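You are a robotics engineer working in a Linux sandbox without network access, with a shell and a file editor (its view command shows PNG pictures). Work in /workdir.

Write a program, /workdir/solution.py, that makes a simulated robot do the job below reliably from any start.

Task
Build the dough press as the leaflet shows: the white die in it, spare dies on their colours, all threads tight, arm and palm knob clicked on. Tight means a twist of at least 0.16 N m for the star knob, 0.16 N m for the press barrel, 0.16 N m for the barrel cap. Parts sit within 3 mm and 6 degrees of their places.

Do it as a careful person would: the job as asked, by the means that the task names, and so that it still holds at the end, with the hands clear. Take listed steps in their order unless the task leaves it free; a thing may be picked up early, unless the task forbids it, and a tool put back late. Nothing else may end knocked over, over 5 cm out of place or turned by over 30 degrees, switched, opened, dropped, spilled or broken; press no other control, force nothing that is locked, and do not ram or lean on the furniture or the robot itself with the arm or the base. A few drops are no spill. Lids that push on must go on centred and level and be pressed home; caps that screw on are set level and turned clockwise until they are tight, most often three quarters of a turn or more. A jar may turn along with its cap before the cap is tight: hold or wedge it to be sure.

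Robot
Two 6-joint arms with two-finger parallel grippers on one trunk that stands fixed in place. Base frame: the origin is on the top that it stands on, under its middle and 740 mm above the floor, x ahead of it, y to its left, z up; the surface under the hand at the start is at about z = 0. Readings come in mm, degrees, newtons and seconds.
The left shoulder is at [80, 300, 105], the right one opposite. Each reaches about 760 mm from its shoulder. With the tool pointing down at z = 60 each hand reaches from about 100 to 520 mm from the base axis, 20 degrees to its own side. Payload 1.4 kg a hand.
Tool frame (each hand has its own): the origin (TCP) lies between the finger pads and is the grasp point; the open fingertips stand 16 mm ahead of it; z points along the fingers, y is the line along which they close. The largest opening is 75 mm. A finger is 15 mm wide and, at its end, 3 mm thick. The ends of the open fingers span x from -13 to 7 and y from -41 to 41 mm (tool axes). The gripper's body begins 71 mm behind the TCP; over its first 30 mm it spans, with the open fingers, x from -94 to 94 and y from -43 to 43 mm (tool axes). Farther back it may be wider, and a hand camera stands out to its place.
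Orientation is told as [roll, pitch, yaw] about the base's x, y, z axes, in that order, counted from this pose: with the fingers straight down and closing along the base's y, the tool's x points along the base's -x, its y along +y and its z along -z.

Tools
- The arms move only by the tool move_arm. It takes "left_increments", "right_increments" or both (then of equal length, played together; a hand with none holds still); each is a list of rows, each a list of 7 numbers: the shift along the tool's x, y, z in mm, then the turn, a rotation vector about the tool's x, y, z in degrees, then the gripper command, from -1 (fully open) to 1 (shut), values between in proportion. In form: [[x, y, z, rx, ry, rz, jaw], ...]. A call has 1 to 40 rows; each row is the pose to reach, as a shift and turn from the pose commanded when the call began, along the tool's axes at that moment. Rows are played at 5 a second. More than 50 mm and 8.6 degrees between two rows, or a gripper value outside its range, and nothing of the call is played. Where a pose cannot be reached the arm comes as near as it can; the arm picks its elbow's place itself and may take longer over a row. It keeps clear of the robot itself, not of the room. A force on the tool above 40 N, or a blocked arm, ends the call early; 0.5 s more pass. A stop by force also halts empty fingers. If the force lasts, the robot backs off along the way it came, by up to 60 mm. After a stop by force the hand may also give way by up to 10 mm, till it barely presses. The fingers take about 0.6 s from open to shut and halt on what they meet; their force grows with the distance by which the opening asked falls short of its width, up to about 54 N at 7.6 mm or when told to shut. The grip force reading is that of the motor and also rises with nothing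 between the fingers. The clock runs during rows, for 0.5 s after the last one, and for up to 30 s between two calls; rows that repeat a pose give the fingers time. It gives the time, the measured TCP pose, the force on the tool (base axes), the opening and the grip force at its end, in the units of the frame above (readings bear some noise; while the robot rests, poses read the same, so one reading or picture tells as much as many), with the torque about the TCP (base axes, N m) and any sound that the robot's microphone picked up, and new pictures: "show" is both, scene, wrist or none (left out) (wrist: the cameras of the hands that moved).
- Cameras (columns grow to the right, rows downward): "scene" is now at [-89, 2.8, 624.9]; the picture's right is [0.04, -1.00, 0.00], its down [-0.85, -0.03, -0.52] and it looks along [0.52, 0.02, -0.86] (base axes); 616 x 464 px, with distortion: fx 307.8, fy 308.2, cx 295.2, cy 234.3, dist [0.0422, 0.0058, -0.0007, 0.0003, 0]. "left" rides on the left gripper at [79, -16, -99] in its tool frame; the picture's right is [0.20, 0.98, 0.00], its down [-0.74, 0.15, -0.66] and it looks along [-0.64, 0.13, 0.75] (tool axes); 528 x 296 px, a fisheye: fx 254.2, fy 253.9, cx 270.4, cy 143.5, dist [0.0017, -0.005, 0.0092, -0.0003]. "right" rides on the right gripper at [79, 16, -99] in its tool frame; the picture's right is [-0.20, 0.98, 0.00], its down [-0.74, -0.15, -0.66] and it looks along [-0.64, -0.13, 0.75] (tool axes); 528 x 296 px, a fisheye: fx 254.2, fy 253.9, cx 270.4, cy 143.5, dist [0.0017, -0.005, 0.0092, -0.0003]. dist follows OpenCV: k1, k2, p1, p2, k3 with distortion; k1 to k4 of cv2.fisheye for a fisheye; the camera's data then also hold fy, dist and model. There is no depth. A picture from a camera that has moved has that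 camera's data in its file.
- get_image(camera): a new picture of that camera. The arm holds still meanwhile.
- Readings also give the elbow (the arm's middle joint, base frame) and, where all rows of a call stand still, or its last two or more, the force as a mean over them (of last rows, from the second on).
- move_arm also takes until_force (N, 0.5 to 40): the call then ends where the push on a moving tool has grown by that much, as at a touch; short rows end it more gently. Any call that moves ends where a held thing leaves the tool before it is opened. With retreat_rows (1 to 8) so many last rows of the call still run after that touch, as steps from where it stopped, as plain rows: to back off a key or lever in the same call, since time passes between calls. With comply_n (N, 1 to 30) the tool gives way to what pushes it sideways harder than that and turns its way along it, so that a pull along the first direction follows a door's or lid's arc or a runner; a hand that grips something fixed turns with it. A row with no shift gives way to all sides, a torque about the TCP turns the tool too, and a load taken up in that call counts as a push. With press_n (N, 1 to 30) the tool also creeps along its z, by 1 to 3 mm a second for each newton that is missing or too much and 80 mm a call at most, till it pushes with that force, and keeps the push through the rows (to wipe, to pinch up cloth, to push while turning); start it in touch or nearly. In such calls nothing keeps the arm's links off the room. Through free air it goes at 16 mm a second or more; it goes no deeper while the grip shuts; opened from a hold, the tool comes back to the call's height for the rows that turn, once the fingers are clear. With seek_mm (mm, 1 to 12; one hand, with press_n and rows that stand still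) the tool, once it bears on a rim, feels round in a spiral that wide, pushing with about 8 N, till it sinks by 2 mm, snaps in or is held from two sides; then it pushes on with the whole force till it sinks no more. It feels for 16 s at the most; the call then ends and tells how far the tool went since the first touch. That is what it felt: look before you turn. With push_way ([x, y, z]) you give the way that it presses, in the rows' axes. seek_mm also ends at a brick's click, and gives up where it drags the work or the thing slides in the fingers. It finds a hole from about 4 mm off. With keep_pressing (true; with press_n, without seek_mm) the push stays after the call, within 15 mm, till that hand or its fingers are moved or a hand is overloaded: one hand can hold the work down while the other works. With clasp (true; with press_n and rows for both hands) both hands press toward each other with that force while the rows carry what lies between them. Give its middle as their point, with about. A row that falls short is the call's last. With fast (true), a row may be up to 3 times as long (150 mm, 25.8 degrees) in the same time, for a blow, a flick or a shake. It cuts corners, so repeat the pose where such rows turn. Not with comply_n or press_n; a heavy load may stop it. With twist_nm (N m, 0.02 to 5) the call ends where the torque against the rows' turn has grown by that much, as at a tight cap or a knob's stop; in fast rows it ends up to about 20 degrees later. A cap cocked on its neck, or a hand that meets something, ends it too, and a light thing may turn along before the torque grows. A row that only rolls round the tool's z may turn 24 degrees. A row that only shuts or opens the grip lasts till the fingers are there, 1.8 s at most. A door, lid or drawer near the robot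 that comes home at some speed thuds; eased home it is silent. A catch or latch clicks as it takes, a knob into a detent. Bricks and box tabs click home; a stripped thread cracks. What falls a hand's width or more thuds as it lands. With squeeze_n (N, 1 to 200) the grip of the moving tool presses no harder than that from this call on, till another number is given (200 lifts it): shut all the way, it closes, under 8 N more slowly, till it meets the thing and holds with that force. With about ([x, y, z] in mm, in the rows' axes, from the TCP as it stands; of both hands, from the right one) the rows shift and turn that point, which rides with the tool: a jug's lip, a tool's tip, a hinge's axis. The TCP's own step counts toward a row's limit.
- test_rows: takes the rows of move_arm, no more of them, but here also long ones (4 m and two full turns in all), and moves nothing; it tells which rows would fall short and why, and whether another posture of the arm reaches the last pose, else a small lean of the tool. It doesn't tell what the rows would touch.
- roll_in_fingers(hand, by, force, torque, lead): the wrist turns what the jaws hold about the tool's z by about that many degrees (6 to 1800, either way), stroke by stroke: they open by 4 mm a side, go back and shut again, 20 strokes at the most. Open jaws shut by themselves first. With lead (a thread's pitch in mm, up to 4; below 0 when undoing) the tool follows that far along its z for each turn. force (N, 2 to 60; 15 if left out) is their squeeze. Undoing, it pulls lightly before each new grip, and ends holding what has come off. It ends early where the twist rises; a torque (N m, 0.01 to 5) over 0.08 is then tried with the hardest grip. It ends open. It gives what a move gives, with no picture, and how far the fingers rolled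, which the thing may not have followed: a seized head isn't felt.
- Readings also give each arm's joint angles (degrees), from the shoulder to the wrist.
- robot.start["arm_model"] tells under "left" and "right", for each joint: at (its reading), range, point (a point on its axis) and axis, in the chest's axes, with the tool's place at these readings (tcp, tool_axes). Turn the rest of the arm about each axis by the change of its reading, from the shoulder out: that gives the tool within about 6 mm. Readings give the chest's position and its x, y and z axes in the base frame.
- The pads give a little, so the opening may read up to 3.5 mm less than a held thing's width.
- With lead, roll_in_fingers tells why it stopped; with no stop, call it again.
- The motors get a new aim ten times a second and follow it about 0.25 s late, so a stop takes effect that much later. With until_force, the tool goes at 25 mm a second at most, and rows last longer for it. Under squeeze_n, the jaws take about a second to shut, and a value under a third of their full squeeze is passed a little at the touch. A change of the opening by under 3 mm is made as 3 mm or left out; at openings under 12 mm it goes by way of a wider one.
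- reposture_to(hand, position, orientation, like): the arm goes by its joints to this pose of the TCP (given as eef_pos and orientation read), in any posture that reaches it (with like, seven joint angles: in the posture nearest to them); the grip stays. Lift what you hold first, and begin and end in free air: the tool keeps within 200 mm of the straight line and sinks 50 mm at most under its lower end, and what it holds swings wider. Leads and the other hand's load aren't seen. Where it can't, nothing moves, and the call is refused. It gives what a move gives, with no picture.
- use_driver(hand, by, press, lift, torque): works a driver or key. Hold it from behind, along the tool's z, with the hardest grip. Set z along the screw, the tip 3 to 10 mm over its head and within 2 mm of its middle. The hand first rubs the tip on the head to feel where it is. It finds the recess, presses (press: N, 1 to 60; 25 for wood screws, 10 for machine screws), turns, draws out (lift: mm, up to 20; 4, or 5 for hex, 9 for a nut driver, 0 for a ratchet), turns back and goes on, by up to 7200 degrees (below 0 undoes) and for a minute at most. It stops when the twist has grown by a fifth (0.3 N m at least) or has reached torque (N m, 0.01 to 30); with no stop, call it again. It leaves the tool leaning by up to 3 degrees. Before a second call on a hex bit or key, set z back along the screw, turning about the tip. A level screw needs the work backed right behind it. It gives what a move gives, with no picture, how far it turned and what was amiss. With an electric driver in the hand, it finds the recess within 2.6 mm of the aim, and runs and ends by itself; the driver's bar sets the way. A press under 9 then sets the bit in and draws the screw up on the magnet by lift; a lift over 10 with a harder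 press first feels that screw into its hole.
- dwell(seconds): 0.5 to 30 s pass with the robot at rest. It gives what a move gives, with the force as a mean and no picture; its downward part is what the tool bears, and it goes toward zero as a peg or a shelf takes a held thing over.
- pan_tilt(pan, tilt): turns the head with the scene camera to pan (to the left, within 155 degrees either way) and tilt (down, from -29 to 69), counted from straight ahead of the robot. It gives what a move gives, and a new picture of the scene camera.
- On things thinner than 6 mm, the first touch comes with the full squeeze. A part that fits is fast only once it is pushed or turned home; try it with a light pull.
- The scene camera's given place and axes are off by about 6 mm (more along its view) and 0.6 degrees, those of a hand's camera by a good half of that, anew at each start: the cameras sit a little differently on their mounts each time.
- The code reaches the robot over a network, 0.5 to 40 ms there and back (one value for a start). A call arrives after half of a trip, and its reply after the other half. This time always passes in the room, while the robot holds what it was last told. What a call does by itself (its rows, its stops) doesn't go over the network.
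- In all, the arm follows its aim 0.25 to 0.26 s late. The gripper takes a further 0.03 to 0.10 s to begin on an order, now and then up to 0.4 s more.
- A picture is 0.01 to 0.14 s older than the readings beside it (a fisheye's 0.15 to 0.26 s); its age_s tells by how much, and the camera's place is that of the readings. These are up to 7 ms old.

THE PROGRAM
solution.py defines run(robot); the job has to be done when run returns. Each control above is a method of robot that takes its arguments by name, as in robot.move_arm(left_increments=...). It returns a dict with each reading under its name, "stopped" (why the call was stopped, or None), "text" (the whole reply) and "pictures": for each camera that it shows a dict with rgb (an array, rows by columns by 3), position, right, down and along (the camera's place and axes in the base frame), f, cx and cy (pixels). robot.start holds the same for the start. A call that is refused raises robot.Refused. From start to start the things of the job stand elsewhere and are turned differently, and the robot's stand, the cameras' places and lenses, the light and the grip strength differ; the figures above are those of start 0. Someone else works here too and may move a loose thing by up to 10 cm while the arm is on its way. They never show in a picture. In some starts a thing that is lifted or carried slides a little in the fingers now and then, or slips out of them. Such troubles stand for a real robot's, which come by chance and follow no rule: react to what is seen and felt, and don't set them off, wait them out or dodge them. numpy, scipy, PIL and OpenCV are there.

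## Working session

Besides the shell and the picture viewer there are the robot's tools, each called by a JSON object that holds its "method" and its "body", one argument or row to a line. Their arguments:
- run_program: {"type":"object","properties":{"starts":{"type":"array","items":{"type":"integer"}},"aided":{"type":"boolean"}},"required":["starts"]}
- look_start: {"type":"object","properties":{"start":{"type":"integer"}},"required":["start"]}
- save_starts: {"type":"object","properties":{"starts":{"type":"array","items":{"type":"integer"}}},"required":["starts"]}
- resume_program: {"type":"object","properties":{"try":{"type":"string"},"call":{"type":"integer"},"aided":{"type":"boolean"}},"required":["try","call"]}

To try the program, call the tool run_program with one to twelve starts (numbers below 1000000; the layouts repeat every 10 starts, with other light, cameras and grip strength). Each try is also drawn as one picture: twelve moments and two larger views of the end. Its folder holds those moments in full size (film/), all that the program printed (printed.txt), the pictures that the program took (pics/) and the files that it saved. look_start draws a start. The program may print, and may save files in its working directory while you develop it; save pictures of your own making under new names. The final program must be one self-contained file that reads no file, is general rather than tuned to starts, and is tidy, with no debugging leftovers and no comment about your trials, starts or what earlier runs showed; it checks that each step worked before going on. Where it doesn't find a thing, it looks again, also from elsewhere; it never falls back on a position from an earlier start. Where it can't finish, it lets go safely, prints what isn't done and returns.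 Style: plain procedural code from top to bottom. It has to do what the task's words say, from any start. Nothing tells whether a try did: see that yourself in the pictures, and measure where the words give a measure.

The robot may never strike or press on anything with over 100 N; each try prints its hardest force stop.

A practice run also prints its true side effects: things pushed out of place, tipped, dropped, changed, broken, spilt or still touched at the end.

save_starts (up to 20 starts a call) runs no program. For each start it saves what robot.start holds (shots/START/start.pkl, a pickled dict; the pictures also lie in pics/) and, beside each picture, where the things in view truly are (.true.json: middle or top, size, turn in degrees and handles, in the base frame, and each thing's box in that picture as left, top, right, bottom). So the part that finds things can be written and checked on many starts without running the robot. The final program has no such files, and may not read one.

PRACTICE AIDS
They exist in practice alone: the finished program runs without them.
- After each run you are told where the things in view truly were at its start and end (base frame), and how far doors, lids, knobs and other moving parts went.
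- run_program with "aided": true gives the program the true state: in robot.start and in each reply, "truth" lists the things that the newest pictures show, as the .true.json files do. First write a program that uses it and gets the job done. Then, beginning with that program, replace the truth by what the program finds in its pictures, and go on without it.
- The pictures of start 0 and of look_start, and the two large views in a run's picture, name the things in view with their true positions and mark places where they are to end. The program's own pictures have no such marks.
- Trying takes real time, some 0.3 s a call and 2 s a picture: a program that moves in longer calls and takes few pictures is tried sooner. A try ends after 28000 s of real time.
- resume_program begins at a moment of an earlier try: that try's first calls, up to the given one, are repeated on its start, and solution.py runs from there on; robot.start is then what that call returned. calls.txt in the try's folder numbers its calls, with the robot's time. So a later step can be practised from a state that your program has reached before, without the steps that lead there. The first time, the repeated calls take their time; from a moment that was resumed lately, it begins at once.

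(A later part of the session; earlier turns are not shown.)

```bash
cd /workdir; cat src/40_belief.py src/45_look.py src/50_room.py
```

```text
# ---------------------------------------------------------------- what is known
# One Kalman filter holds the arms' errors and the poses of cameras and things. Each pose is given in the frame of
# what the thing is on (None: the table), and has six rows of the covariance.

BENDS = np.array([0, 0, 0, 0, 0, 0, 0, 0.8, 0.8, 3, 4, 0, -0.22, -0.04, -0.03, -0.04, -0.14, -0.12])
BEND_DOUBT = np.array([2, 1.5, 1.5, 2, 2, 2.5, 0, 1, 1, 2, 2, 0, 0.05, 0.03, 0.03, 0.04, 0.04, 0.04])
WOBBLE = spread(0.5, 0.18)
MOUNT = spread((2.5, 2.5, 4.5), 0.35)


def new_rows(cov):
    """Adds rows to the filter and returns their slice."""
    n = len(JOB['cov'])
    JOB['cov'] = np.pad(JOB['cov'], (0, len(cov)))
    JOB['cov'][n:, n:] = cov
    return slice(n, n + len(cov))


def believe(name, pose, cov, on=None):
    """Sets where a thing is, and forgets what was known of it."""
    rows = JOB['things'][name]['rows'] if name in JOB['things'] else new_rows(cov)
    JOB['cov'][rows] = JOB['cov'][:, rows] = 0
    JOB['cov'][rows, rows] = cov
    JOB['things'][name] = {'pose': pose, 'on': on, 'rows': rows}


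def doubt(name, cov):
    rows = JOB['things'][name]['rows']
    JOB['cov'][rows, rows] += cov


def read_pose(hand):
    reading = JOB['reading']
    roll, pitch, yaw = reading[hand + '_orientation']
    return shift(*reading[hand + '_eef_pos']) @ turn('z', yaw) @ turn('y', pitch) @ turn('x', roll) @ DOWN


def given_pose(picture):
    T = shift(*picture['position'])
    left, _, right = np.linalg.svd(np.array([picture['right'], picture['down'], picture['along']]).T)
    T[:3, :3] = left @ right
    return T


def bend_terms(hand, q, strain):
    """What a joint's true angle differs from its motor's by: an offset, sag under the hand's weight, and play."""
    return np.c_[np.eye(6), np.diag(joint_twists(hand, q)[1]), np.diag(np.tanh(np.broadcast_to(strain, 6) / 0.4))]


def posture(hand):
    """The true joint angles."""
    arm = JOB[hand]
    return arm['motors'] + bend_terms(hand, arm['motors'], arm['command'] - arm['motors']) @ arm['bends']


def locate(name):
    """A thing's pose, and the twist by which each row of the filter moves it."""
    if name is None:
        return np.eye(4), np.zeros((6, len(JOB['cov'])))
    thing = JOB['things'][name]
    T, slopes = locate(thing['on'])
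    if name in SIDE:
        arm, q = JOB[name], posture(name)
        slopes[:, arm['rows']] = adjoint(T) @ joint_twists(name, q)[0] @ bend_terms(name, q, arm['command'] - arm['motors'])
        T = T @ forward(name, q)
    T = T @ thing['pose']
    slopes[:, thing['rows']] += adjoint(T)
    return T, slopes


def where(name):
    if name is None:
        return np.eye(4)
    thing = JOB['things'][name]
    return where(thing['on']) @ (forward(name, posture(name)) @ thing['pose'] if name in SIDE else thing['pose'])


def relative(name, to):
    """A thing's pose in another's frame, the slopes of that pose, and its uncertainty."""
    (T, slopes), (base, base_slopes) = locate(name), locate(to)
    slopes = adjoint(inv(T)) @ (slopes - base_slopes)
    return inv(base) @ T, slopes, slopes @ JOB['cov'] @ slopes.T


def learn(name, to, measured, information, pull=np.zeros(6)):
    """Takes in a measurement of a thing's pose in another's frame."""
    change = np.zeros(len(JOB['cov']))
    for _ in range(2):
        T, slopes, cov = relative(name, to)
        gain = JOB['cov'] @ slopes.T @ inv(np.eye(6) + information @ cov)
        step = gain @ (information @ (untwist(inv(T) @ measured) + slopes @ change) + pull) - change
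        change += step
        for thing in JOB['things'].values():
            thing['pose'] = thing['pose'] @ twist(step[thing['rows']])
        for hand in SIDE:
            JOB[hand]['bends'] = JOB[hand]['bends'] + step[JOB[hand]['rows']]
    cov = JOB['cov'] - gain @ information @ slopes @ JOB['cov']
    JOB['cov'] = (cov + cov.T) / 2


def learn_fit(name, camera, found, coarseness=1.0):
    """Takes in a fit, allowing for what the shapes and pictures are off by."""
    T, middle = found['pose'], form_of(name)['middle']
    far = norm(apply(T, middle[None])) / 150
    carry = adjoint(shift(*middle))
    floor = carry @ spread(0.15 * far * coarseness, 0.15 * coarseness) @ carry.T
    sight = np.r_[unit(middle - inv(T)[:3, 3]), 0, 0, 0]
    soften = inv(np.eye(6) + found['information'] @ (floor + np.outer(sight, sight) * (0.6 * far * coarseness) ** 2))
    learn(name, camera, T, soften @ found['information'], soften @ found['pull'])


def fade_wobble(hand):
    """The part of the tool's error that no term explains holds only near the posture in which it was seen."""
    arm, tool = JOB[hand], JOB['things'][hand]
    keep = 0.97 * np.exp(-norm(arm['motors'] - arm['seen at']) / 30)
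    arm['seen at'] = arm['motors']
    tool['pose'] = twist(keep * untwist(tool['pose']))
    JOB['cov'][tool['rows']] *= keep
    JOB['cov'][:, tool['rows']] *= keep
    doubt(hand, (1 - keep ** 2) * WOBBLE)


def form_of(name):
    return hand_shape(JOB['reading'][name + '_opening']) if name in SIDE else SHAPES[name]


def known_things():
    return [name for name in SHAPES if name in JOB['things']]


def covers(eye, but):
    """The shapes that may hide a thing from a camera at this pose."""
    return [(form_of(name), inv(eye) @ where(name), 1.5 if name in SIDE else -0.3)
            for name in known_things() + list(SIDE) if name not in but and 'board' not in name] + [(TRUNK, inv(eye), 0)]


def start_belief():
    JOB.update(cov=np.zeros((0, 0)), things={})
    for hand in SIDE:
        motors = inverse(hand, read_pose(hand))
        JOB[hand] = {'motors': motors, 'command': motors, 'seen at': motors, 'bends': BENDS, 'sag': np.zeros(6),
                     'rows': new_rows(np.diag(BEND_DOUBT ** 2)), 'opening': 75.0, 'adrift': True, 'push': np.zeros(6)}
        foot = adjoint(shift(60, 300 * SIDE[hand]))
        believe(hand + ' foot', np.eye(4), foot @ spread((1, 1, 2), (0.6, 0.6, 0)) @ foot.T)
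        believe(hand, np.eye(4), WOBBLE, hand + ' foot')
        believe(hand + ' camera', inv(read_pose(hand)) @ given_pose(JOB['reading']['pictures'][hand]), MOUNT, hand)
    believe('head', np.eye(4), spread(0, 0))
    believe('scene camera', np.eye(4), spread((5, 5, 9), 0.6), 'head')


# ---------------------------------------------------------------- looking

def arm_shade(hand, count):
    """The first so many balls that cover an arm, in the base frame."""
    centres, radii = arm_balls(hand, posture(hand), 0)
    return apply(where(hand + ' foot'), centres[:count]), radii[:count]


def take_in(camera, picture):
    if camera in SIDE:
        fade_wobble(camera)
    else:
        JOB['things']['head']['pose'] = given_pose(picture)
    centres, radii = map(np.concatenate, zip(*(arm_shade(hand, LINKS if hand == camera else BULK) for hand in SIDE)))
    return {**prepare(picture), 'camera': camera + ' camera', 'arms': (apply(inv(where(camera + ' camera')), centres), radii)}


def look(camera):
    return take_in(camera, act('get_image', camera=camera)['pictures'][camera])


def match(name, picture, leeway):
    """Fits a thing's shape to a picture near where it is believed to be."""
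    T, _, cov = relative(name, picture['camera'])
    return fit(picture, form_of(name), T, 2 * cov + leeway + spread(0.7, 0.5), covers(where(picture['camera']), [name]))


def spot(name, picture, leeways=(0,), least=0.5):
    """Corrects the belief by a picture, allowing in turn for these movements of the thing.

    Tells whether the thing is seen there; None if it is out of sight.
    """
    for leeway in leeways:
        found = match(name, picture, leeway)
        if not found or found['amount'] < 15:
            return None
        if found['match'] > least and found['strain'] < 20:
            doubt(name, leeway)
            learn_fit(name, picture['camera'], found)
            return True
    return False


def watch(hand, point, subjects, beside=None, near=190):
    """Brings a hand's camera to where it sees a point between its fingers; best from the side of a camera beside it.

    Tells whether it found such a place.
    """
    turns, slants, rolls, ranges = (a.ravel() for a in np.meshgrid(
        np.arange(0, 360, 12), (25, 40, 55, 70, 84), (-80, -40, 0, 40, 80), near * np.array([1, 1.25, 1.6])))
    mount = JOB['things'][hand + ' camera']['pose']
    poses = (shift(*point) @ turn('z', turns) @ turn('y', -slants) @ DOWN @ turn('z', rolls) @ shift(z=-ranges)
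             @ turn('x', 7 * SIDE[hand]) @ turn('y', 28) @ shift(*-mount[:3, 3]))
    q = joints_for(hand, poses)
    able = slack(hand, q) > 3
    q, eyes, ranges = q[able], poses[able] @ mount, ranges[able]
    sights, gaps = unit(point - eyes[:, :3, 3]), room(hand, q, 75)
    costs = ranges / 50 + (q[:, 5] / 90) ** 2 + (np.maximum(45 - gaps, 0) / 8) ** 2
    marks = point + ring(24, 0)[::6, :3]
    costs += 12 * shaded(eyes[:, None, :3, 3], marks, *arm_shade(other_hand(hand), None)).mean(1)
    if beside:
        costs += 5 * (sights @ unit(point - where(beside)[:3, 3])) ** 2 + 2 * sights[:, 2] ** 2
    best = [i for i in np.argsort(costs) if gaps[i] > 22][:25]
    if not best:
        return False
    hidden = [1 - unhidden(apply(inv(eye), marks), covers(eye, [*subjects, *SIDE])).mean() for eye in eyes[best]]
    JOB[hand]['opening'] = 75.0
    travel(hand, q[best[np.argmin(costs[best] + 12 * np.array(hidden))]], 3)
    return True


# ---------------------------------------------------------------- room for the arms

LINK_BALLS = {1: [(0, 0, z, 42) for z in (0, 55, 110, 165, 215, 264)],
              2: [(-60, 0, z, 40) for z in (30, 85, 140, 195, 245)], 3: [(0, 0, 37, 40), (0, 0, 74, 42)]}
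HAND_BALLS = [(-44, 0, -135, 36), (-44, 0, -105, 36), (-72, 0, -86, 22), (0, 25, -84, 19), (0, -25, -84, 19)]
HAND_BALLS += [(x, y, -86, 21) for x in (-58, -25) for y in (-70, -38, 38, 70)]
CAMERA_BALLS = [(79, -16, -101, 21), (45, -12, -116, 13), (15, -6, -130, 13)]
FINGER_BALLS = [(4.7, 1.4, 13.1, 2), (-4.3, 1.4, 13.1, 2), (4, 2.2, 3, 3), (-11, 2, 3, 3), (3, 3.2, -10, 4.5),
                (-20, 2.5, -10, 4.5), (1, 7, -28, 8), (-30, 6, -28, 8), (-1, 14, -52, 14), (-26, 13, -52, 14), (-48, 10, -56, 13)]
POLE = [drum(50, 0, 50), drum(36, 0, 105, -12), hull([(x - z * 0.267, y, z) for x, y in corners(24, 24) for z in (0, 700)])]
PLATES = {hand: [prism(corners(36, 100, 60, 300 * s), 0, 6)] for hand, s in SIDE.items()}
BASES = {hand: [drum(42, 0, 105, 60, 300 * s)] for hand, s in SIDE.items()}
TRUNK = {'solids': POLE + BASES['left'] + BASES['right'], 'middle': np.zeros(3), 'size': 1000}
LINKS = sum(map(len, LINK_BALLS.values()))
BULK = LINKS + len(HAND_BALLS) + len(CAMERA_BALLS)
FAR = 60.0


def other_hand(hand):
    return 'left' if hand == 'right' else 'right'


def arm_balls(hand, q, opening, load=None):
    """Balls that cover an arm: their centres and radii. Those of the links come first, those of fingers and load last."""
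    frames = link_frames(hand, q)
    fingers = np.array(FINGER_BALLS) + (0, opening / 2, 0, 0)
    tool = [HAND_BALLS, np.array(CAMERA_BALLS) * (1, SIDE[hand], 1, 1), fingers, fingers * (1, -1, 1, 1)]
    if load:
        points = edge_points(SHAPES[load[0]], shift(300, 0, 300))
        points = apply(load[1], points[::max(1, len(points) // 40)])
        tool.append(np.c_[points, np.zeros(len(points))])
    groups = {k: np.array(balls, float) for k, balls in {**LINK_BALLS, 6: np.vstack(tool)}.items()}
    return (np.concatenate([apply(frames[k], balls[:, :3]) for k, balls in groups.items()], -2),
            np.concatenate([balls[:, 3] for balls in groups.values()]))


def load_of(hand):
    return next(((name, JOB['things'][name]['pose']) for name in known_things() if JOB['things'][name]['on'] == hand), None)


def room(hand, q, opening, load=None, skip=(), finger_worth=1.0):
    """The least gap between an arm at these true joint angles and all else; gaps at fingers and load may count for more."""
    centres, radii = arm_balls(hand, q, opening, load)
    other = other_hand(hand)
    placed = apply(where(hand + ' foot'), centres)
    gaps = np.minimum(placed[..., 2], distance(POLE + PLATES[hand] + PLATES[other] + BASES[other], centres))
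    gaps[..., 2:] = np.minimum(gaps[..., 2:], JOB['left bound'] - centres[..., 2:, 1])
    own = norm(centres[..., LINKS:, None, :] - centres[..., None, :4, :], axis=-1).min(-1) - radii[0]
    gaps[..., LINKS:] = np.minimum(gaps[..., LINKS:], np.minimum(own, distance(BASES[hand], centres[..., LINKS:, :])))
    for name in known_things():
        if name not in skip and JOB['things'][name]['on'] != hand:
            form, T = SHAPES[name], where(name)
            near = norm(placed - apply(T, form['middle'][None]), axis=-1) < form['size'] + radii + FAR
            gaps[near] = np.minimum(gaps[near], distance(form['solids'], apply(inv(T), placed[near])))
    for centre, radius in zip(*arm_balls(other, posture(other), JOB[other]['opening'])):
        if radius > 7 and abs(centre[1] - np.clip(centre[1], centres[..., 1].min(), centres[..., 1].max())) < 150:
            gaps = np.minimum(gaps, norm(centres - centre, axis=-1) - radius - 10)
    gaps = gaps - radii
    gaps[..., BULK:] *= finger_worth
    return np.minimum(gaps[..., 1:].min(-1), FAR)


def joints_for(hand, T):
    """The true joint angles that put the tool at a pose."""
    return inverse(hand, inv(where(hand + ' foot')) @ T @ inv(JOB['things'][hand]['pose']))


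def slack(hand, q):
    """How far, in degrees, the motors are from their limits and the wrist from the first axis."""
    motors = q - (posture(hand) - JOB[hand]['motors'])
    pitches = np.radians(np.cumsum(motors[..., 1:4], -1))
    out = SHOULDER + (np.sin(pitches) * (UPPER_ARM, FOREARM, WRIST)).sum(-1) - FOREARM_RISE * np.cos(pitches[..., 1])
    return np.minimum(np.minimum(motors - LOWEST, HIGHEST - motors).min(-1), (out - 105) / 3)


def find_way(hand, goal):
    """A smooth way in joint space that keeps clear of things, bent at random till it does."""
    start, load = posture(hand), load_of(hand)
    opening = JOB['reading'][hand + '_opening'] if load else JOB[hand]['opening']
    along = np.linspace(0, 1, int(np.clip(abs(goal - start).max() / 2.5, 8, 36)))[:, None]
    straight = start + along * (goal - start)
    bows = np.sin(np.pi * along * (1, 2, 3)) / (1, 2, 3)
    ends = room(hand, straight[[0, -1]], opening, load)
    strayed = np.minimum(along, 1 - along)[:, 0] * len(along) * 4
    wanted = np.minimum(32, np.where(along[:, 0] < 0.5, ends[0], ends[1]) + strayed)
    least = min(0, *slack(hand, straight[[0, -1]]))
    random = np.random.default_rng(len(along) + int(JOB['reading']['time']))
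    best = np.zeros((3, 6))
    for k, scatter in enumerate((0, 6, 12, 20, 10, 5, 3, 25, 15, 8, 4)):
        tries = best + scatter * random.normal(size=(70 if k else 1, 3, 6)) * random.uniform(0.2, 1, (70 if k else 1, 1, 1))
        tries[0] = best
        ways = straight + bows @ tries
        gaps = room(hand, ways, opening, load)
        lack = np.maximum(wanted - gaps, 0) + 8 * np.maximum(least - slack(hand, ways), 0)
        costs = (lack ** 2).mean(1) + 0.2 * lack.max(1) ** 2 + 0.25 * norm(np.diff(ways, axis=1), axis=2).sum(1)
        i = costs.argmin()
        best = tries[i]
        fair = (gaps[i] >= np.minimum(wanted - 3, 10)).all() and slack(hand, ways[i]).min() > least - 2
        if lack[i].max() < 4 and k in (0, 4, 5) or fair and k >= 6:
            return ways[i]
    raise RuntimeError('found no clear way for the %s arm' % hand)
```

```bash
cd /workdir; cat src/55_motion.py src/60_plan.py
```

```text
# ---------------------------------------------------------------- moving the arms
# The joints are springs with friction: a command leads its joint by the friction's share, and by that of a wanted force.

LAG = np.array([0.4, 0.8, 0.95, 0.72, 0.72, 0.62])
STIFFNESS = np.radians([80, 80, 80, 10, 10, 10])
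WEIGHTS = {'barrel': 2.3, 'barrel cap': 1.3, 'plunger': 0.8, 'press arm': 1.2, 'drip cup': 0.8}


def act(control, **arguments):
    """Calls a control of the robot and takes in its readings."""
    reply = getattr(JOB['robot'], control)(**arguments)
    if 'left_eef_pos' in reply:
        JOB['reading'] = reply
        for hand in SIDE:
            JOB[hand]['motors'] = inverse(hand, read_pose(hand))
    return reply


def anchor(hand):
    """Commands the pose that the tool has, so that the commanded pose is known again."""
    arm, reading = JOB[hand], JOB['reading']
    arm['command'], arm['adrift'] = arm['motors'], False
    act('reposture_to', hand=hand, position=reading[hand + '_eef_pos'], orientation=reading[hand + '_orientation'])


def play(hand, commands, **options):
    """Plays joint commands as rows; raises if they were cut short or the hand lost its load."""
    arm = JOB[hand]
    for k in range(0, len(commands), 40):
        poses = forward(hand, [arm['command'], *commands[k:k + 40]])
        steps = untwist(inv(poses[:-1]) @ poses[1:])
        fast = bool(norm(steps[:, :3], axis=1).max() > 48 or norm(steps[:, 3:], axis=1).max() > 8)
        rows = np.c_[untwist(inv(poses[0]) @ poses[1:]), np.full(len(steps), 1 - arm['opening'] / 37.5)]
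        reply = act('move_arm', **{hand + '_increments': rows.tolist()}, fast=fast, **options)
        arm['command'] = commands[k:k + 40][-1]
        halted = reply['stopped'] or 'out of reach' in reply['text'] and 'a pose was out of reach'
        if halted:
            arm['command'], arm['push'], arm['adrift'] = arm['motors'], np.zeros(6), True
        load = load_of(hand)
        if load and reply[hand + '_opening'] < arm['held width'] - 5:
            believe(load[0], where(load[0]), spread(30, 30))
            raise RuntimeError('the %s slipped out of the fingers' % load[0])
        if halted and 'torque grew' in halted:
            break
        if halted:
            raise RuntimeError('the %s arm stopped: %s' % (hand, halted))
    return reply


def lead_for(hand, q, force):
    """The lead by which the joints bear the load's weight and push the load, or else the fingertips, with a force."""
    load = load_of(hand)
    at = apply(forward(hand, q) @ load[1], SHAPES[load[0]]['middle'][None])[0] if load else forward(hand, q)[:3, 3]
    force = np.add(force, (0, 0, WEIGHTS.get(load[0], 0.2) if load else 0))
    return joint_twists(hand, q)[0].T @ np.r_[force, np.radians(np.cross(at, force))] * 0.0573 / STIFFNESS


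def steer(hand, way, rest=2, force=(0, 0, 0), **options):
    """Follows true joint angles, one for each row, with a lead against friction and for a force."""
    arm = JOB[hand]
    if arm['adrift']:
        anchor(hand)
    bend, before = posture(hand) - arm['motors'], arm['motors']
    lead = arm['sag'] + np.clip(arm['command'] - before - arm['push'] - arm['sag'], -2 * LAG, 2 * LAG)
    here, heading, commands = before, np.zeros(6), []
    for q in np.array(way) - bend:
        moving = abs(q - here) > 0.05
        heading = np.where(moving, np.sign(q - here), heading)
        lead = np.where(moving & (heading * (lead - arm['sag']) < 0.6 * LAG), arm['sag'] + 0.9 * heading * LAG, lead)
        here = np.where(moving, q, here)
        commands.append(here + lead)
    push = lead_for(hand, way[-1], force)
    commands = commands + np.linspace(arm['push'], push, len(commands) + 1)[1:]
    arm['push'] = push
    reply = play(hand, [*commands] + [commands[-1]] * rest, **options)
    if rest > 1 and not np.any(force):
        surprise = np.clip(arm['command'] - arm['motors'] - push - heading * LAG - arm['sag'], -0.7, 0.7)
        arm['sag'] = np.clip(arm['sag'] + 0.45 * surprise * (heading * (arm['motors'] - before) > 0.5), -1.2, 1.2)
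    return reply


def paced(hand, way, mm):
    """Cuts a way into rows of at most so many mm, easing in and out."""
    poses = forward(hand, way)
    steps = untwist(inv(poses[:-1]) @ poses[1:])
    lengths = np.max([norm(steps[:, :3], axis=1), 3 * norm(steps[:, 3:], axis=1), 4 * abs(np.diff(way, axis=0)[:, :5]).max(1)], 0)
    marks = np.r_[0, np.cumsum(lengths + 1e-6)]
    count = int(marks[-1] / mm + 0.6) + 1 + (marks[-1] > mm)
    ramp = np.arange(1, count + 1)
    pace = np.minimum(1, np.minimum(ramp / 2, ramp[::-1] / 2.5))
    return np.stack([np.interp(np.cumsum(pace) / pace.sum() * marks[-1], marks, joint) for joint in np.transpose(way)], 1)


def travel(hand, goal, rest=2):
    steer(hand, paced(hand, find_way(hand, goal), 46 if load_of(hand) else 56), rest)


def glide(hand, T, mm=12, **options):
    """Moves the tool to a pose in a straight line."""
    start = where(hand)
    way = joints_for(hand, start @ twist(np.linspace(0, 1, 12)[:, None] * untwist(inv(start) @ T)))
    if slack(hand, way[-1]) < -3:
        raise RuntimeError('a pose is beyond the %s arm' % hand)
    return steer(hand, paced(hand, way, mm), **options)


def settle(hand, T, tolerance, tries=3):
    """Corrects the tool's place till it is within the tolerance."""
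    for _ in range(tries):
        if norm((where(hand) - T)[:3, 3] * (1, 1, 0.6)) < tolerance:
            break
        glide(hand, T, rest=1)


def relax(hand):
    """Lets the arm stop pushing."""
    arm = JOB[hand]
    arm['push'] = lead_for(hand, posture(hand), 0)
    play(hand, [arm['motors'] + arm['sag'] + arm['push']])


def set_jaws(hand, opening, squeeze=200):
    if JOB[hand]['adrift']:
        anchor(hand)
    JOB[hand]['opening'] = float(opening)
    return play(hand, [JOB[hand]['command']], squeeze_n=squeeze)[hand + '_opening']


PARKED = np.array([0, -35, 95, 15, 90, 0.0])


def park(hand):
    if abs(posture(hand) - PARKED).max() > 8:
        travel(hand, PARKED, 0)


# ---------------------------------------------------------------- choosing grips
# A grip is the tool's pose in the part's frame. Round parts may be taken from any side and set down in any turn.

def grips(heights, depth, tilts, width, sides=np.arange(0, 360, 15), headings=(0,), x=0.0):
    """Grips whose pads meet the part at these heights, so far ahead of the TCP, with the tool tilted about its closing line."""
    styles = list(itertools.product(heights, tilts, headings))
    poses = [shift(x, 0, height) @ turn('z', heading) @ turn('y', -tilt) @ DOWN @ shift(z=-depth) for height, tilt, heading in styles]
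    return {'poses': np.array(poses), 'costs': np.array([(tilt / 25) ** 2 for _, tilt, _ in styles]), 'width': width,
            'sides': turn('z', np.array(sides)), 'depth': depth}


MILD = (-40, -30, -20, -10, 0, 10, 20, 30, 40)
STEEP = MILD + (-75, -62, -50, 50, 62, 75)
GRIPS = {**dict.fromkeys([*POCKETS, 'white die'], grips([8.5], 11, MILD, 46)),
         'cleaning pin': grips([48], 5, STEEP, 13), 'drip cup': grips([22], 5, STEEP, 52),
         'press arm': grips([7.5], 10, MILD, 31.6, [0], (0, 180)), 'star knob': grips([12], 8, STEEP, 36),
         'barrel': grips([45, 60], 2, STEEP, 53), 'plunger': grips([88], 4, STEEP, 9.8),
         'barrel cap': grips([10], 9, STEEP, 60), 'palm knob': grips([23.5], 8, STEEP, 40)}

# Each part: what it goes on, its place there, the rims on its way (their height above that place, and how far the part
# must sink past them to count as in), and how it is made fast.
ARM_RING = 90.0
STEPS = {**{name: ('stand', shift(x, POCKET_ROW, POCKET_FLOOR), [(4, 1.3)], 'laid') for name, x in POCKETS.items()},
         'cleaning pin': ('stand', shift(*PIN_BLOCK, 17.5), [(20.5, 2.5)], 'laid'),
         'drip cup': ('stand', shift(*PRESS_AXIS, POCKET_FLOOR), [(4, 1.8)], 'laid'),
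         'press arm': ('stand', shift(*POST, 95), [(25, 2.5), (10.3, 2.5)], 'clicked'),
         'star knob': ('stand', shift(*POST, 107), [(13, 2)], 'screwed'),
         'white die': ('press arm', shift(ARM_RING, 0, 14.8), [(4.9, 1.5)], 'laid'),
         'barrel': ('press arm', shift(ARM_RING, 0, 12.4), [(14.4, 2.5), (7.3, 0.8)], 'screwed'),
         'plunger': ('barrel', shift(z=14.4), [(70.6, 2.5)], 'laid'),
         'barrel cap': ('barrel', shift(z=73), [(45, 2.5), (12, 2)], 'screwed'),
         'palm knob': ('plunger', shift(z=101), [(14, 2)], 'clicked')}
BARRED = 1000.0


def hover(name):
    """The height over its seat at which a part is clear of all rims; the cap's hole lies deep in its skirt."""
    return STEPS[name][2][0][0] + (26 if name == 'barrel cap' else 14)


def wide(name):
    return min(75, GRIPS[name]['width'] + 20)


def backed_off(name, grip):
    """The grip drawn back along the fingers till their tips are clear of the part."""
    points = apply(inv(grip), SHAPES[name]['edges'][::5, :3])
    return grip @ shift(z=points[..., 2].min(-1) - 15 - 18)


def strain_of(hand, name, poses, skip=()):
    """What it costs to pass through tool poses, the first of them at the part; rows are choices."""
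    q = joints_for(hand, poses)
    spare = slack(hand, q).min(-1)
    costs = np.full(spare.shape, BARRED)
    able = spare > 0
    if able.any():
        q = q[able]
        gap = room(hand, q, wide(name), skip=(name, *skip), finger_worth=5).min(-1)
        costs[able] = (BARRED * (gap < 0) + (np.maximum(22 - gap, 0) / 7) ** 2 + (np.maximum(10 - spare[able], 0) / 5) ** 2
                       + (q[:, 0, 5] / 90) ** 2 + ((q[:, 0, 4] - 90) / 45) ** 2 + (np.maximum(60 - q[:, 0, 2], 0) / 25) ** 2)
    return costs


def handling_costs(hand, name, pose, grip, rise, sunk=0.0):
    """The cost of taking or leaving a part at these poses with these grips."""
    at = shift(z=sunk) @ pose @ grip
    away = shift(z=sunk) @ pose @ backed_off(name, grip)
    return strain_of(hand, name, np.stack([at, (at + away) / 2, away, shift(z=rise) @ at], -3))


def taking_costs(hand, name, pose):
    """For each grip and each side of the part."""
    grip = GRIPS[name]
    return handling_costs(hand, name, pose, grip['sides'] @ grip['poses'][:, None], 30) + grip['costs'][:, None]


def seat_turns(name):
    return np.zeros(1) if name == 'press arm' else np.arange(0, 360, 10.0)


def seat_of(name):
    parent, seat = STEPS[name][:2]
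    return where(parent) @ seat


def seating_costs(hand, name, grip):
    """For each of these grips and each turn of the part on its seat; a thread needs room to be turned clockwise."""
    fastening = STEPS[name][3]
    seats = seat_of(name) @ turn('z', seat_turns(name))
    costs = handling_costs(hand, name, seats, grip[:, None], hover(name), 2.5 if fastening == 'laid' else 0.5)
    if fastening == 'screwed':
        turning = strain_of(hand, name, (seats @ grip[:, None])[:, :, None])
        stroke = np.cumprod([np.roll(turning, k, 1) < 12 for k in range(1, 10)], 0).sum(0)
        costs = costs + 0.5 * (9 - stroke) + BARRED * (stroke < 4)
    return costs


def support(x, y):
    """The height of the surface at a place, and how far the nearest board's edge is."""
    out = [abs(apply(inv(where(name)), np.stack([x, y, 0 * x], -1))[..., :2]).max(-1) - 125
           for name in known_things() if 'board' in name] + [np.full(np.shape(x), 200.0)]
    return 8.0 * (np.min(out, 0) < 0), abs(np.array(out)).min(0)


def free_places(name):
    """Level places where a part can stand for a while, the roomiest first."""
    x, y = (a.ravel() for a in np.mgrid[130:480:12.0, -260:420:12.0])
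    height, edge = support(x, y)
    points = np.c_[x, y, height + 6]
    gaps = distance(POLE + sum([*BASES.values(), *PLATES.values()], []), points) - 30
    for other in known_things():
        if other != name and 'board' not in other:
            gaps = np.minimum(gaps, distance(SHAPES[other]['solids'], apply(inv(where(other)), points)))
    reach = norm(SHAPES[name]['edges'][:, :2] - SHAPES[name]['middle'][:2], axis=1).max()
    merit = np.where((gaps > reach + 14) & (edge > reach + 7), np.minimum(gaps - reach, 60) - 0.05 * abs(y - where('stand')[1, 3] + 100), -BARRED)
    places = []
    while len(places) < 10 and merit.max() > -BARRED:
        i = merit.argmax()
        merit[np.hypot(x - x[i], y - y[i]) < 55] = -BARRED
        for heading in np.arange(0, 360, 45) if name == 'press arm' else [0]:
            places.append(shift(x[i], y[i], height[i]) @ turn('z', heading) @ shift(-SHAPES[name]['middle'][0]))
    return places


def plan(name):
    """The hand and grip with which to take a part, and the place to set it down if it has to be taken anew (else None)."""
    pose, grip = where(name), GRIPS[name]
    taking = {hand: taking_costs(hand, name, pose) + JOB['failed'].get((name, hand), 0) for hand in SIDE}
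    seating = {hand: seating_costs(hand, name, grip['poses']).min(1) + grip['costs'] for hand in SIDE}
    choices = [(taking[hand].min(1) + seating[hand], hand, None) for hand in SIDE]
    if min(costs.min() for costs, _, _ in choices) > 10:
        for place in free_places(name):
            there = {hand: taking_costs(hand, name, place).min(1) for hand in SIDE}
            onward = min((there[hand] + seating[hand]).min() for hand in SIDE)
            detour = 8 + 0.005 * norm((place - pose)[:2, 3])
            choices += [(taking[hand].min(1) + there[hand] + onward + detour, hand, place) for hand in SIDE]
    costs, hand, place = min(choices, key=lambda choice: choice[0].min())
    if costs.min() >= BARRED:
        raise RuntimeError('found no grip for the %s' % name)
    return hand, costs.argmin(), place
```

```bash
cd /workdir; cat src/70_handle.py dev/x4.py dev/x3.py dev/build.py
```

```text
# ---------------------------------------------------------------- taking and leaving parts

def hand_over(name, to, cov):
    """From now on the thing goes with another."""
    T, _, known = relative(name, to)
    believe(name, T, known + cov, to)


def aim(name, pose):
    """The tool pose that brings a held part to a pose."""
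    return pose @ inv(JOB['things'][name]['pose'])


def take(name, hand, style):
    choice = GRIPS[name]
    park(other_hand(hand))
    JOB[hand]['opening'] = 75.0
    for _ in range(3):
        grip = choice['sides'][taking_costs(hand, name, where(name))[style].argmin()] @ choice['poses'][style]
        travel(hand, joints_for(hand, where(name) @ backed_off(name, grip)), 3)
        if not spot(name, look(hand)):
            raise RuntimeError('the %s is not where it was' % name)
        if norm((where(name) @ backed_off(name, grip) - where(hand))[:3, 3]) < 9:
            break
    JOB[hand]['opening'] = wide(name)
    glide(hand, where(name) @ backed_off(name, grip) @ shift(z=12), rest=0)
    glide(hand, where(name) @ grip)
    settle(hand, where(name) @ grip, 1.2, 2)
    width = set_jaws(hand, 0)
    if not -5 < width - choice['width'] < 3:
        set_jaws(hand, wide(name))
        glide(hand, where(name) @ backed_off(name, grip))
        raise RuntimeError('missed the %s' % name)
    JOB[hand]['held width'] = width
    off = untwist(relative(name, hand)[0] @ grip) * (1, 0, 1, 0, 1, 0)
    carry = adjoint(grip @ shift(z=choice['depth']))
    believe(name, twist(off) @ inv(grip), carry @ spread((1.5, 0.3, 1.5), (0.6, 2.5, 1.5)) @ carry.T, hand)
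    glide(hand, shift(z=30) @ where(hand), rest=0)


def let_go(name, hand, on, cov):
    grip = inv(JOB['things'][name]['pose'])
    hand_over(name, on, cov)
    set_jaws(hand, wide(name))
    glide(hand, where(name) @ backed_off(name, grip), rest=3)


NUDGED = spread((3, 3, 0.2), (0.2, 0.2, 3))
SLID = spread(4, 5)


def study(name, cameras):
    """Looks at a part and at what it is to go on."""
    doubt(name, spread(0.3, 0.3))
    seen = []
    for camera in cameras:
        picture = look(camera)
        seen.append(spot('stand', picture, (0, NUDGED)))
        for other in ('press arm', 'barrel', 'plunger'):
            if other in JOB['done']:
                seen.append(spot(other, picture))
        spot(name, picture, (0, SLID))
    if False in seen and True not in seen:
        raise RuntimeError('the stand is not where it was')


def offset(name):
    """A part's place over its seat."""
    return (inv(seat_of(name)) @ where(name))[:3, 3]


def set_down(name, hand, place):
    grip = inv(JOB['things'][name]['pose'])
    places = place @ turn('z', seat_turns(name))
    place = places[handling_costs(hand, name, places, grip, 30).argmin()]
    travel(hand, joints_for(hand, aim(name, shift(z=25) @ place)), 3)
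    spot(name, look(hand))
    glide(hand, aim(name, shift(z=5) @ place), rest=0)
    glide(hand, aim(name, shift(z=-2.5) @ place), 3)
    landed = where(name)
    let_go(name, hand, None, spread(1, 1))
    believe(name, shift(*landed[:2, 3], place[2, 3]) @ turn('z', angle(landed[1, 0], landed[0, 0])), spread((3, 3, 0.5), (1, 1, 2)))


def over_seat(name, heading, height, aside=(0, 0, 0)):
    return aim(name, shift(*aside) @ seat_of(name) @ turn('z', heading) @ shift(z=height))


RASTER = [(0, 0)] + [(out, across * (-1) ** k) for k, (out, across) in enumerate(
    [(0, 1.5), (0, 1.5), (0.7, 1.5), (0.7, 2), (-0.7, 2), (-0.7, 2), (-1.4, 2), (-1.4, 2.5), (0, 2.5), (1.4, 2.5), (1.4, 2.5),
     (2.1, 2.5), (2.1, 3), (0.7, 3), (-0.7, 3), (-2.1, 3), (-2.1, 3), (-2.8, 3), (0, 3), (2.8, 3)])]


def feel_in(name, hand, heading, rim, sink):
    """Lowers the part past a rim; if it bears on it, slides it lightly to and fro till it sinks."""
    if offset(name)[2] > rim + 4:
        glide(hand, over_seat(name, heading, rim + 3), 8, rest=3)
        study(name, SIDE)
    settle(hand, over_seat(name, heading, rim + 2), 0.6, 2)
    glide(hand, over_seat(name, heading, rim - 4.5), 2, rest=3, force=(0, 0, -0.3))
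    outward = unit((seat_of(name) - shift(60, 300 * SIDE[hand]))[:3, 3] * (1, 1, 0))
    drag = 0.8
    for k, (out, across) in enumerate(RASTER):
        study(name, SIDE if k % 4 == 0 else [other_hand(hand)])
        if offset(name)[2] < rim - sink:
            return
        aside = out * outward + across * np.cross([0, 0, 1], outward)
        way = unit((seat_of(name)[:3, 3] + aside - where(name)[:3, 3]) * (1, 1, 0))
        glide(hand, over_seat(name, heading, offset(name)[2] - 2, aside), 2, rest=3, force=drag * way - (0, 0, 1))
        drag = np.clip(drag + 0.15 * (seat_of(name)[:3, 3] + aside - where(name)[:3, 3]) @ way, 0, 3)
    raise RuntimeError('the %s does not go in' % name)


def press(hand, force, rest=2):
    return glide(hand, shift(z=-0.5 * np.sign(force)) @ where(hand), rest=rest, force=(0, 0, -force))


def bring(name):
    """Takes a part, by way of the table if need be, into a hand that can seat it."""
    for _ in range(3):
        hand, style, place = plan(name)
        take(name, hand, style)
        if place is None:
            return hand
        set_down(name, hand, place)
    raise RuntimeError('could not get a good grip on the %s' % name)


def line_up(name, hand):
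    """Brings the held part over its seat and the other hand to watch; returns the turn in which the part is to go on."""
    heading = seat_turns(name)[seating_costs(hand, name, inv(JOB['things'][name]['pose'])[None])[0].argmin()]
    travel(hand, joints_for(hand, over_seat(name, heading, hover(name))), 3)
    watch(other_hand(hand), seat_of(name)[:3, 3] + (0, 0, np.mean(STEPS[name][2], 0)[0]), [name, STEPS[name][0]], hand + ' camera')
    study(name, [hand, other_hand(hand), 'scene'])
    return heading


def lay_in(name, hand, heading):
    glide(hand, over_seat(name, heading, -1.5), 8)
    let_go(name, hand, STEPS[name][0], spread(1.5, 1.5))


def click_on(name, hand, heading):
    glide(hand, over_seat(name, heading, max(0, offset(name)[2] - 5)), 3, rest=0)
    for force in (5, 10, 16, 22, 28, 34):
        if 'heard' in press(hand, force)['text']:
            break
    relax(hand)
    let_go(name, hand, STEPS[name][0], spread(1.5, 1.5))
    doubt('stand', NUDGED / 4)


PITCHES = {'star knob': 1.5, 'barrel': 2.0, 'barrel cap': 2.0}
FIRM = 0.42


def swing(name, hand, grip, headings, heights, pace=56, **options):
    """Turns the tool about the seat's axis, from one heading and height to another."""
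    poses = seat_of(name) @ turn('z', np.linspace(*headings, 30)) @ shift(z=np.linspace(*heights, 30)) @ grip
    return steer(hand, paced(hand, joints_for(hand, poses), pace), **options)


def stroke_ends(name, hand, grip, heading):
    """The headings between which the hand can turn the part."""
    ends = []
    for way in (1, -1):
        headings = heading + way * np.arange(0, 220, 5.0)
        costs = strain_of(hand, name, (seat_of(name) @ turn('z', headings) @ shift(z=[[0], [8]]) @ grip)[..., None, :, :]).max(0)
        ends.append(headings[max(0, np.cumprod(costs < 15).sum() - 1)])
    return ends


def screw_on(name, hand, heading):
    """Turns the part in strokes till the twist rises, and then makes sure that it is tight."""
    parent, seat = STEPS[name][:2]
    press(hand, 2)
    press(hand, 4, 3)
    study(name, SIDE)
    park(other_hand(hand))
    grip, height = inv(JOB['things'][name]['pose']), offset(name)[2]
    first, last = stroke_ends(name, hand, grip, heading)
    start, torque, to_go = heading, 0, 1.5 * 360 * max(height, 4) / PITCHES[name]
    believe(name, seat @ shift(z=height), spread((0.4, 0.4, 2), 0.7), parent)
    while True:
        set_jaws(hand, 0, 22)
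        lower = max(0, height - PITCHES[name] * (start - last) / 360)
        reply = swing(name, hand, grip, (start, last), (height, lower), 22, rest=1, force=(0, 0, -1), twist_nm=0.25)
        held = inv(seat_of(name)) @ where(hand) @ inv(grip)
        end = last + (angle(held[1, 0], held[0, 0]) - last + 90) % 360 - 90
        height, to_go = np.interp(end, (last, start), (lower, height)), to_go - max(start - end, 40)
        if reply['stopped'] or reply[hand + '_wrist_torque'][2] > 0.25:
            set_jaws(hand, 0)
            for _ in range(5):
                reply = swing(name, hand, grip, (end, end - 1.5), (height, height), force=(0, 0, -1))
                end, torque = end - 1.5, reply[hand + '_wrist_torque'][2]
                if torque > FIRM:
                    break
            relax(hand)
        set_jaws(hand, wide(name))
        if torque > FIRM or to_go < 0:
            break
        start = first
        swing(name, hand, grip, (end, start), (height, height), rest=0)
    swing(name, hand, grip, (end, heading), (height, height), rest=0)
    glide(hand, seat_of(name) @ turn('z', heading) @ shift(z=height) @ backed_off(name, grip), rest=3)
    JOB['things'][name]['pose'] = seat @ shift(z=height)
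    doubt('stand', NUDGED / 4)
    if torque < FIRM:
        raise RuntimeError('the %s does not get tight' % name)


FASTEN = {'laid': lay_in, 'clicked': click_on, 'screwed': screw_on}


@guarded
def run(robot):
    restore(robot);JOB['things']['barrel']['pose']=STEPS['barrel'][1];doubt('stand',NUDGED);doubt('barrel',spread((.3,.3,1),.3));act('pan_tilt',pan=5,tilt=50)
    for name in STEPS:
      if name in JOB['done'] or name in POCKETS: continue
      try:
        snapshot(name)
        h=bring(name);az=line_up(name,h);snapshot(name+' lined up')
        for rim in STEPS[name][2]:
            n0=DEV['n'];feel_in(name,h,az,*rim);say(name,h,'in',DEV['n']-n0,offset(name))
        G=inv(JOB['things'][name]['pose'])
        if name=='barrel cap': CG,CH,CA=G,h,az
        FASTEN[STEPS[name][3]](name,h,az)
        study(name,SIDE);say(name,'left at',brief(inv(seat_of(name))@where(name)),seen(name))
        JOB['done'].append(name)
      except RuntimeError as e:
        say(name,e);return
    snapshot('end')
    name='barrel cap';h=CH;park(other_hand(h));JOB[h]['opening']=75.;S=seat_of(name)@turn('z',CA)
    travel(h,joints_for(h,S@CG@shift(z=-70)));glide(h,S@CG);set_jaws(h,0)
    for k in range(9):
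        r=swing(name,h,CG,(CA-2*k,CA-2*k-2),(0,0),force=(0,0,-1));look('scene');say(2*k+2,r[h+'_wrist_torque'],'heard' in r['text'],DEV['truth']['stand']['yaw'],DEV['truth'][name]['yaw'],DEV['truth']['barrel']['yaw'])
@guarded
def run(robot):
    restore(robot)
    for name in list(STEPS)[7:]:
      try:
        if name=='star knob': h='left';az=seat_turns(name)[seating_costs(h,name,inv(JOB['things'][name]['pose'])[None])[0].argmin()];travel(h,joints_for(h,over_seat(name,az,22)))
        else:
            snapshot(name)
            if name=='barrel':
                t=DEV['truth'].get(name) or {'centre':[398,-435,29]}
                believe(name,shift(*t['centre'])@turn('z',HEAD[1])@turn('y',93)@shift(z=-42.5),spread(4,(8,8,1)))
            h=bring(name);az=line_up(name,h);snapshot(name+' lined up')
        for rim in STEPS[name][2][-1-(name=='barrel cap'):]:
            n0=DEV['n'];ok=feel_in(name,h,az,rim);say(name,h,'in',ok,DEV['n']-n0,offset(name,seat_of(name)))
        o=where(name)[:3,3]-seat_of(name)[:3,3];o[2]=0
        if name in('white die','plunger'): glide(h,over_seat(name,az,-1.5,o),5)
        else:
            for F in (2,4): press(name,h,F)
        say('down',offset(name,seat_of(name)));study(name,h);log(seen(name))
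        if name=='palm knob':
            for F in (5,10,15,20,25,30):
                r=press(name,h,F);say(F,offset(name,seat_of(name)),r[h+'_wrist_force'],'heard' in r['text'])
                if 'heard' in r['text']: break
        if STEPS[name][3]=='screwed': say('tight',screw_on(name,h,az))
        else:
            relax(h);study(name,h);say('seen',offset(name,seat_of(name)))
            let_go(name,h,STEPS[name][0],spread(1,1))
        JOB['done'].append(name)
        p=look(h);spot('stand',p);spot(name,p);say(name,'left at',brief(inv(seat_of(name))@where(name)),seen(name))
      except RuntimeError as e:
        say(name,e);break
    snapshot('end')
"""build.py final | build.py exp.py [snapshot.pkl]"""
import glob,sys,base64,zlib,pickle
s=''.join(open(f).read() for f in sorted(glob.glob('/workdir/src/*.py'))).rstrip()+'\n'
if sys.argv[1]!='final':
    s+=open('/workdir/dev/hooks.py').read()
    if len(sys.argv)>2:
        b=base64.b64encode(zlib.compress(open(sys.argv[2],'rb').read())).decode()
        s+=f"import base64,zlib\ndef restore(robot):\n    JOB.update(pickle.loads(zlib.decompress(base64.b64decode('{b}'))),robot=robot,reading=robot.start);DEV['n']={int(sys.argv[2][-7:-4])}\n"
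    s+=open(sys.argv[1]).read()
open('/workdir/solution.py','w').write(s);compile(s,'solution.py','exec');print(len(s.split('\n')),'lines')
```

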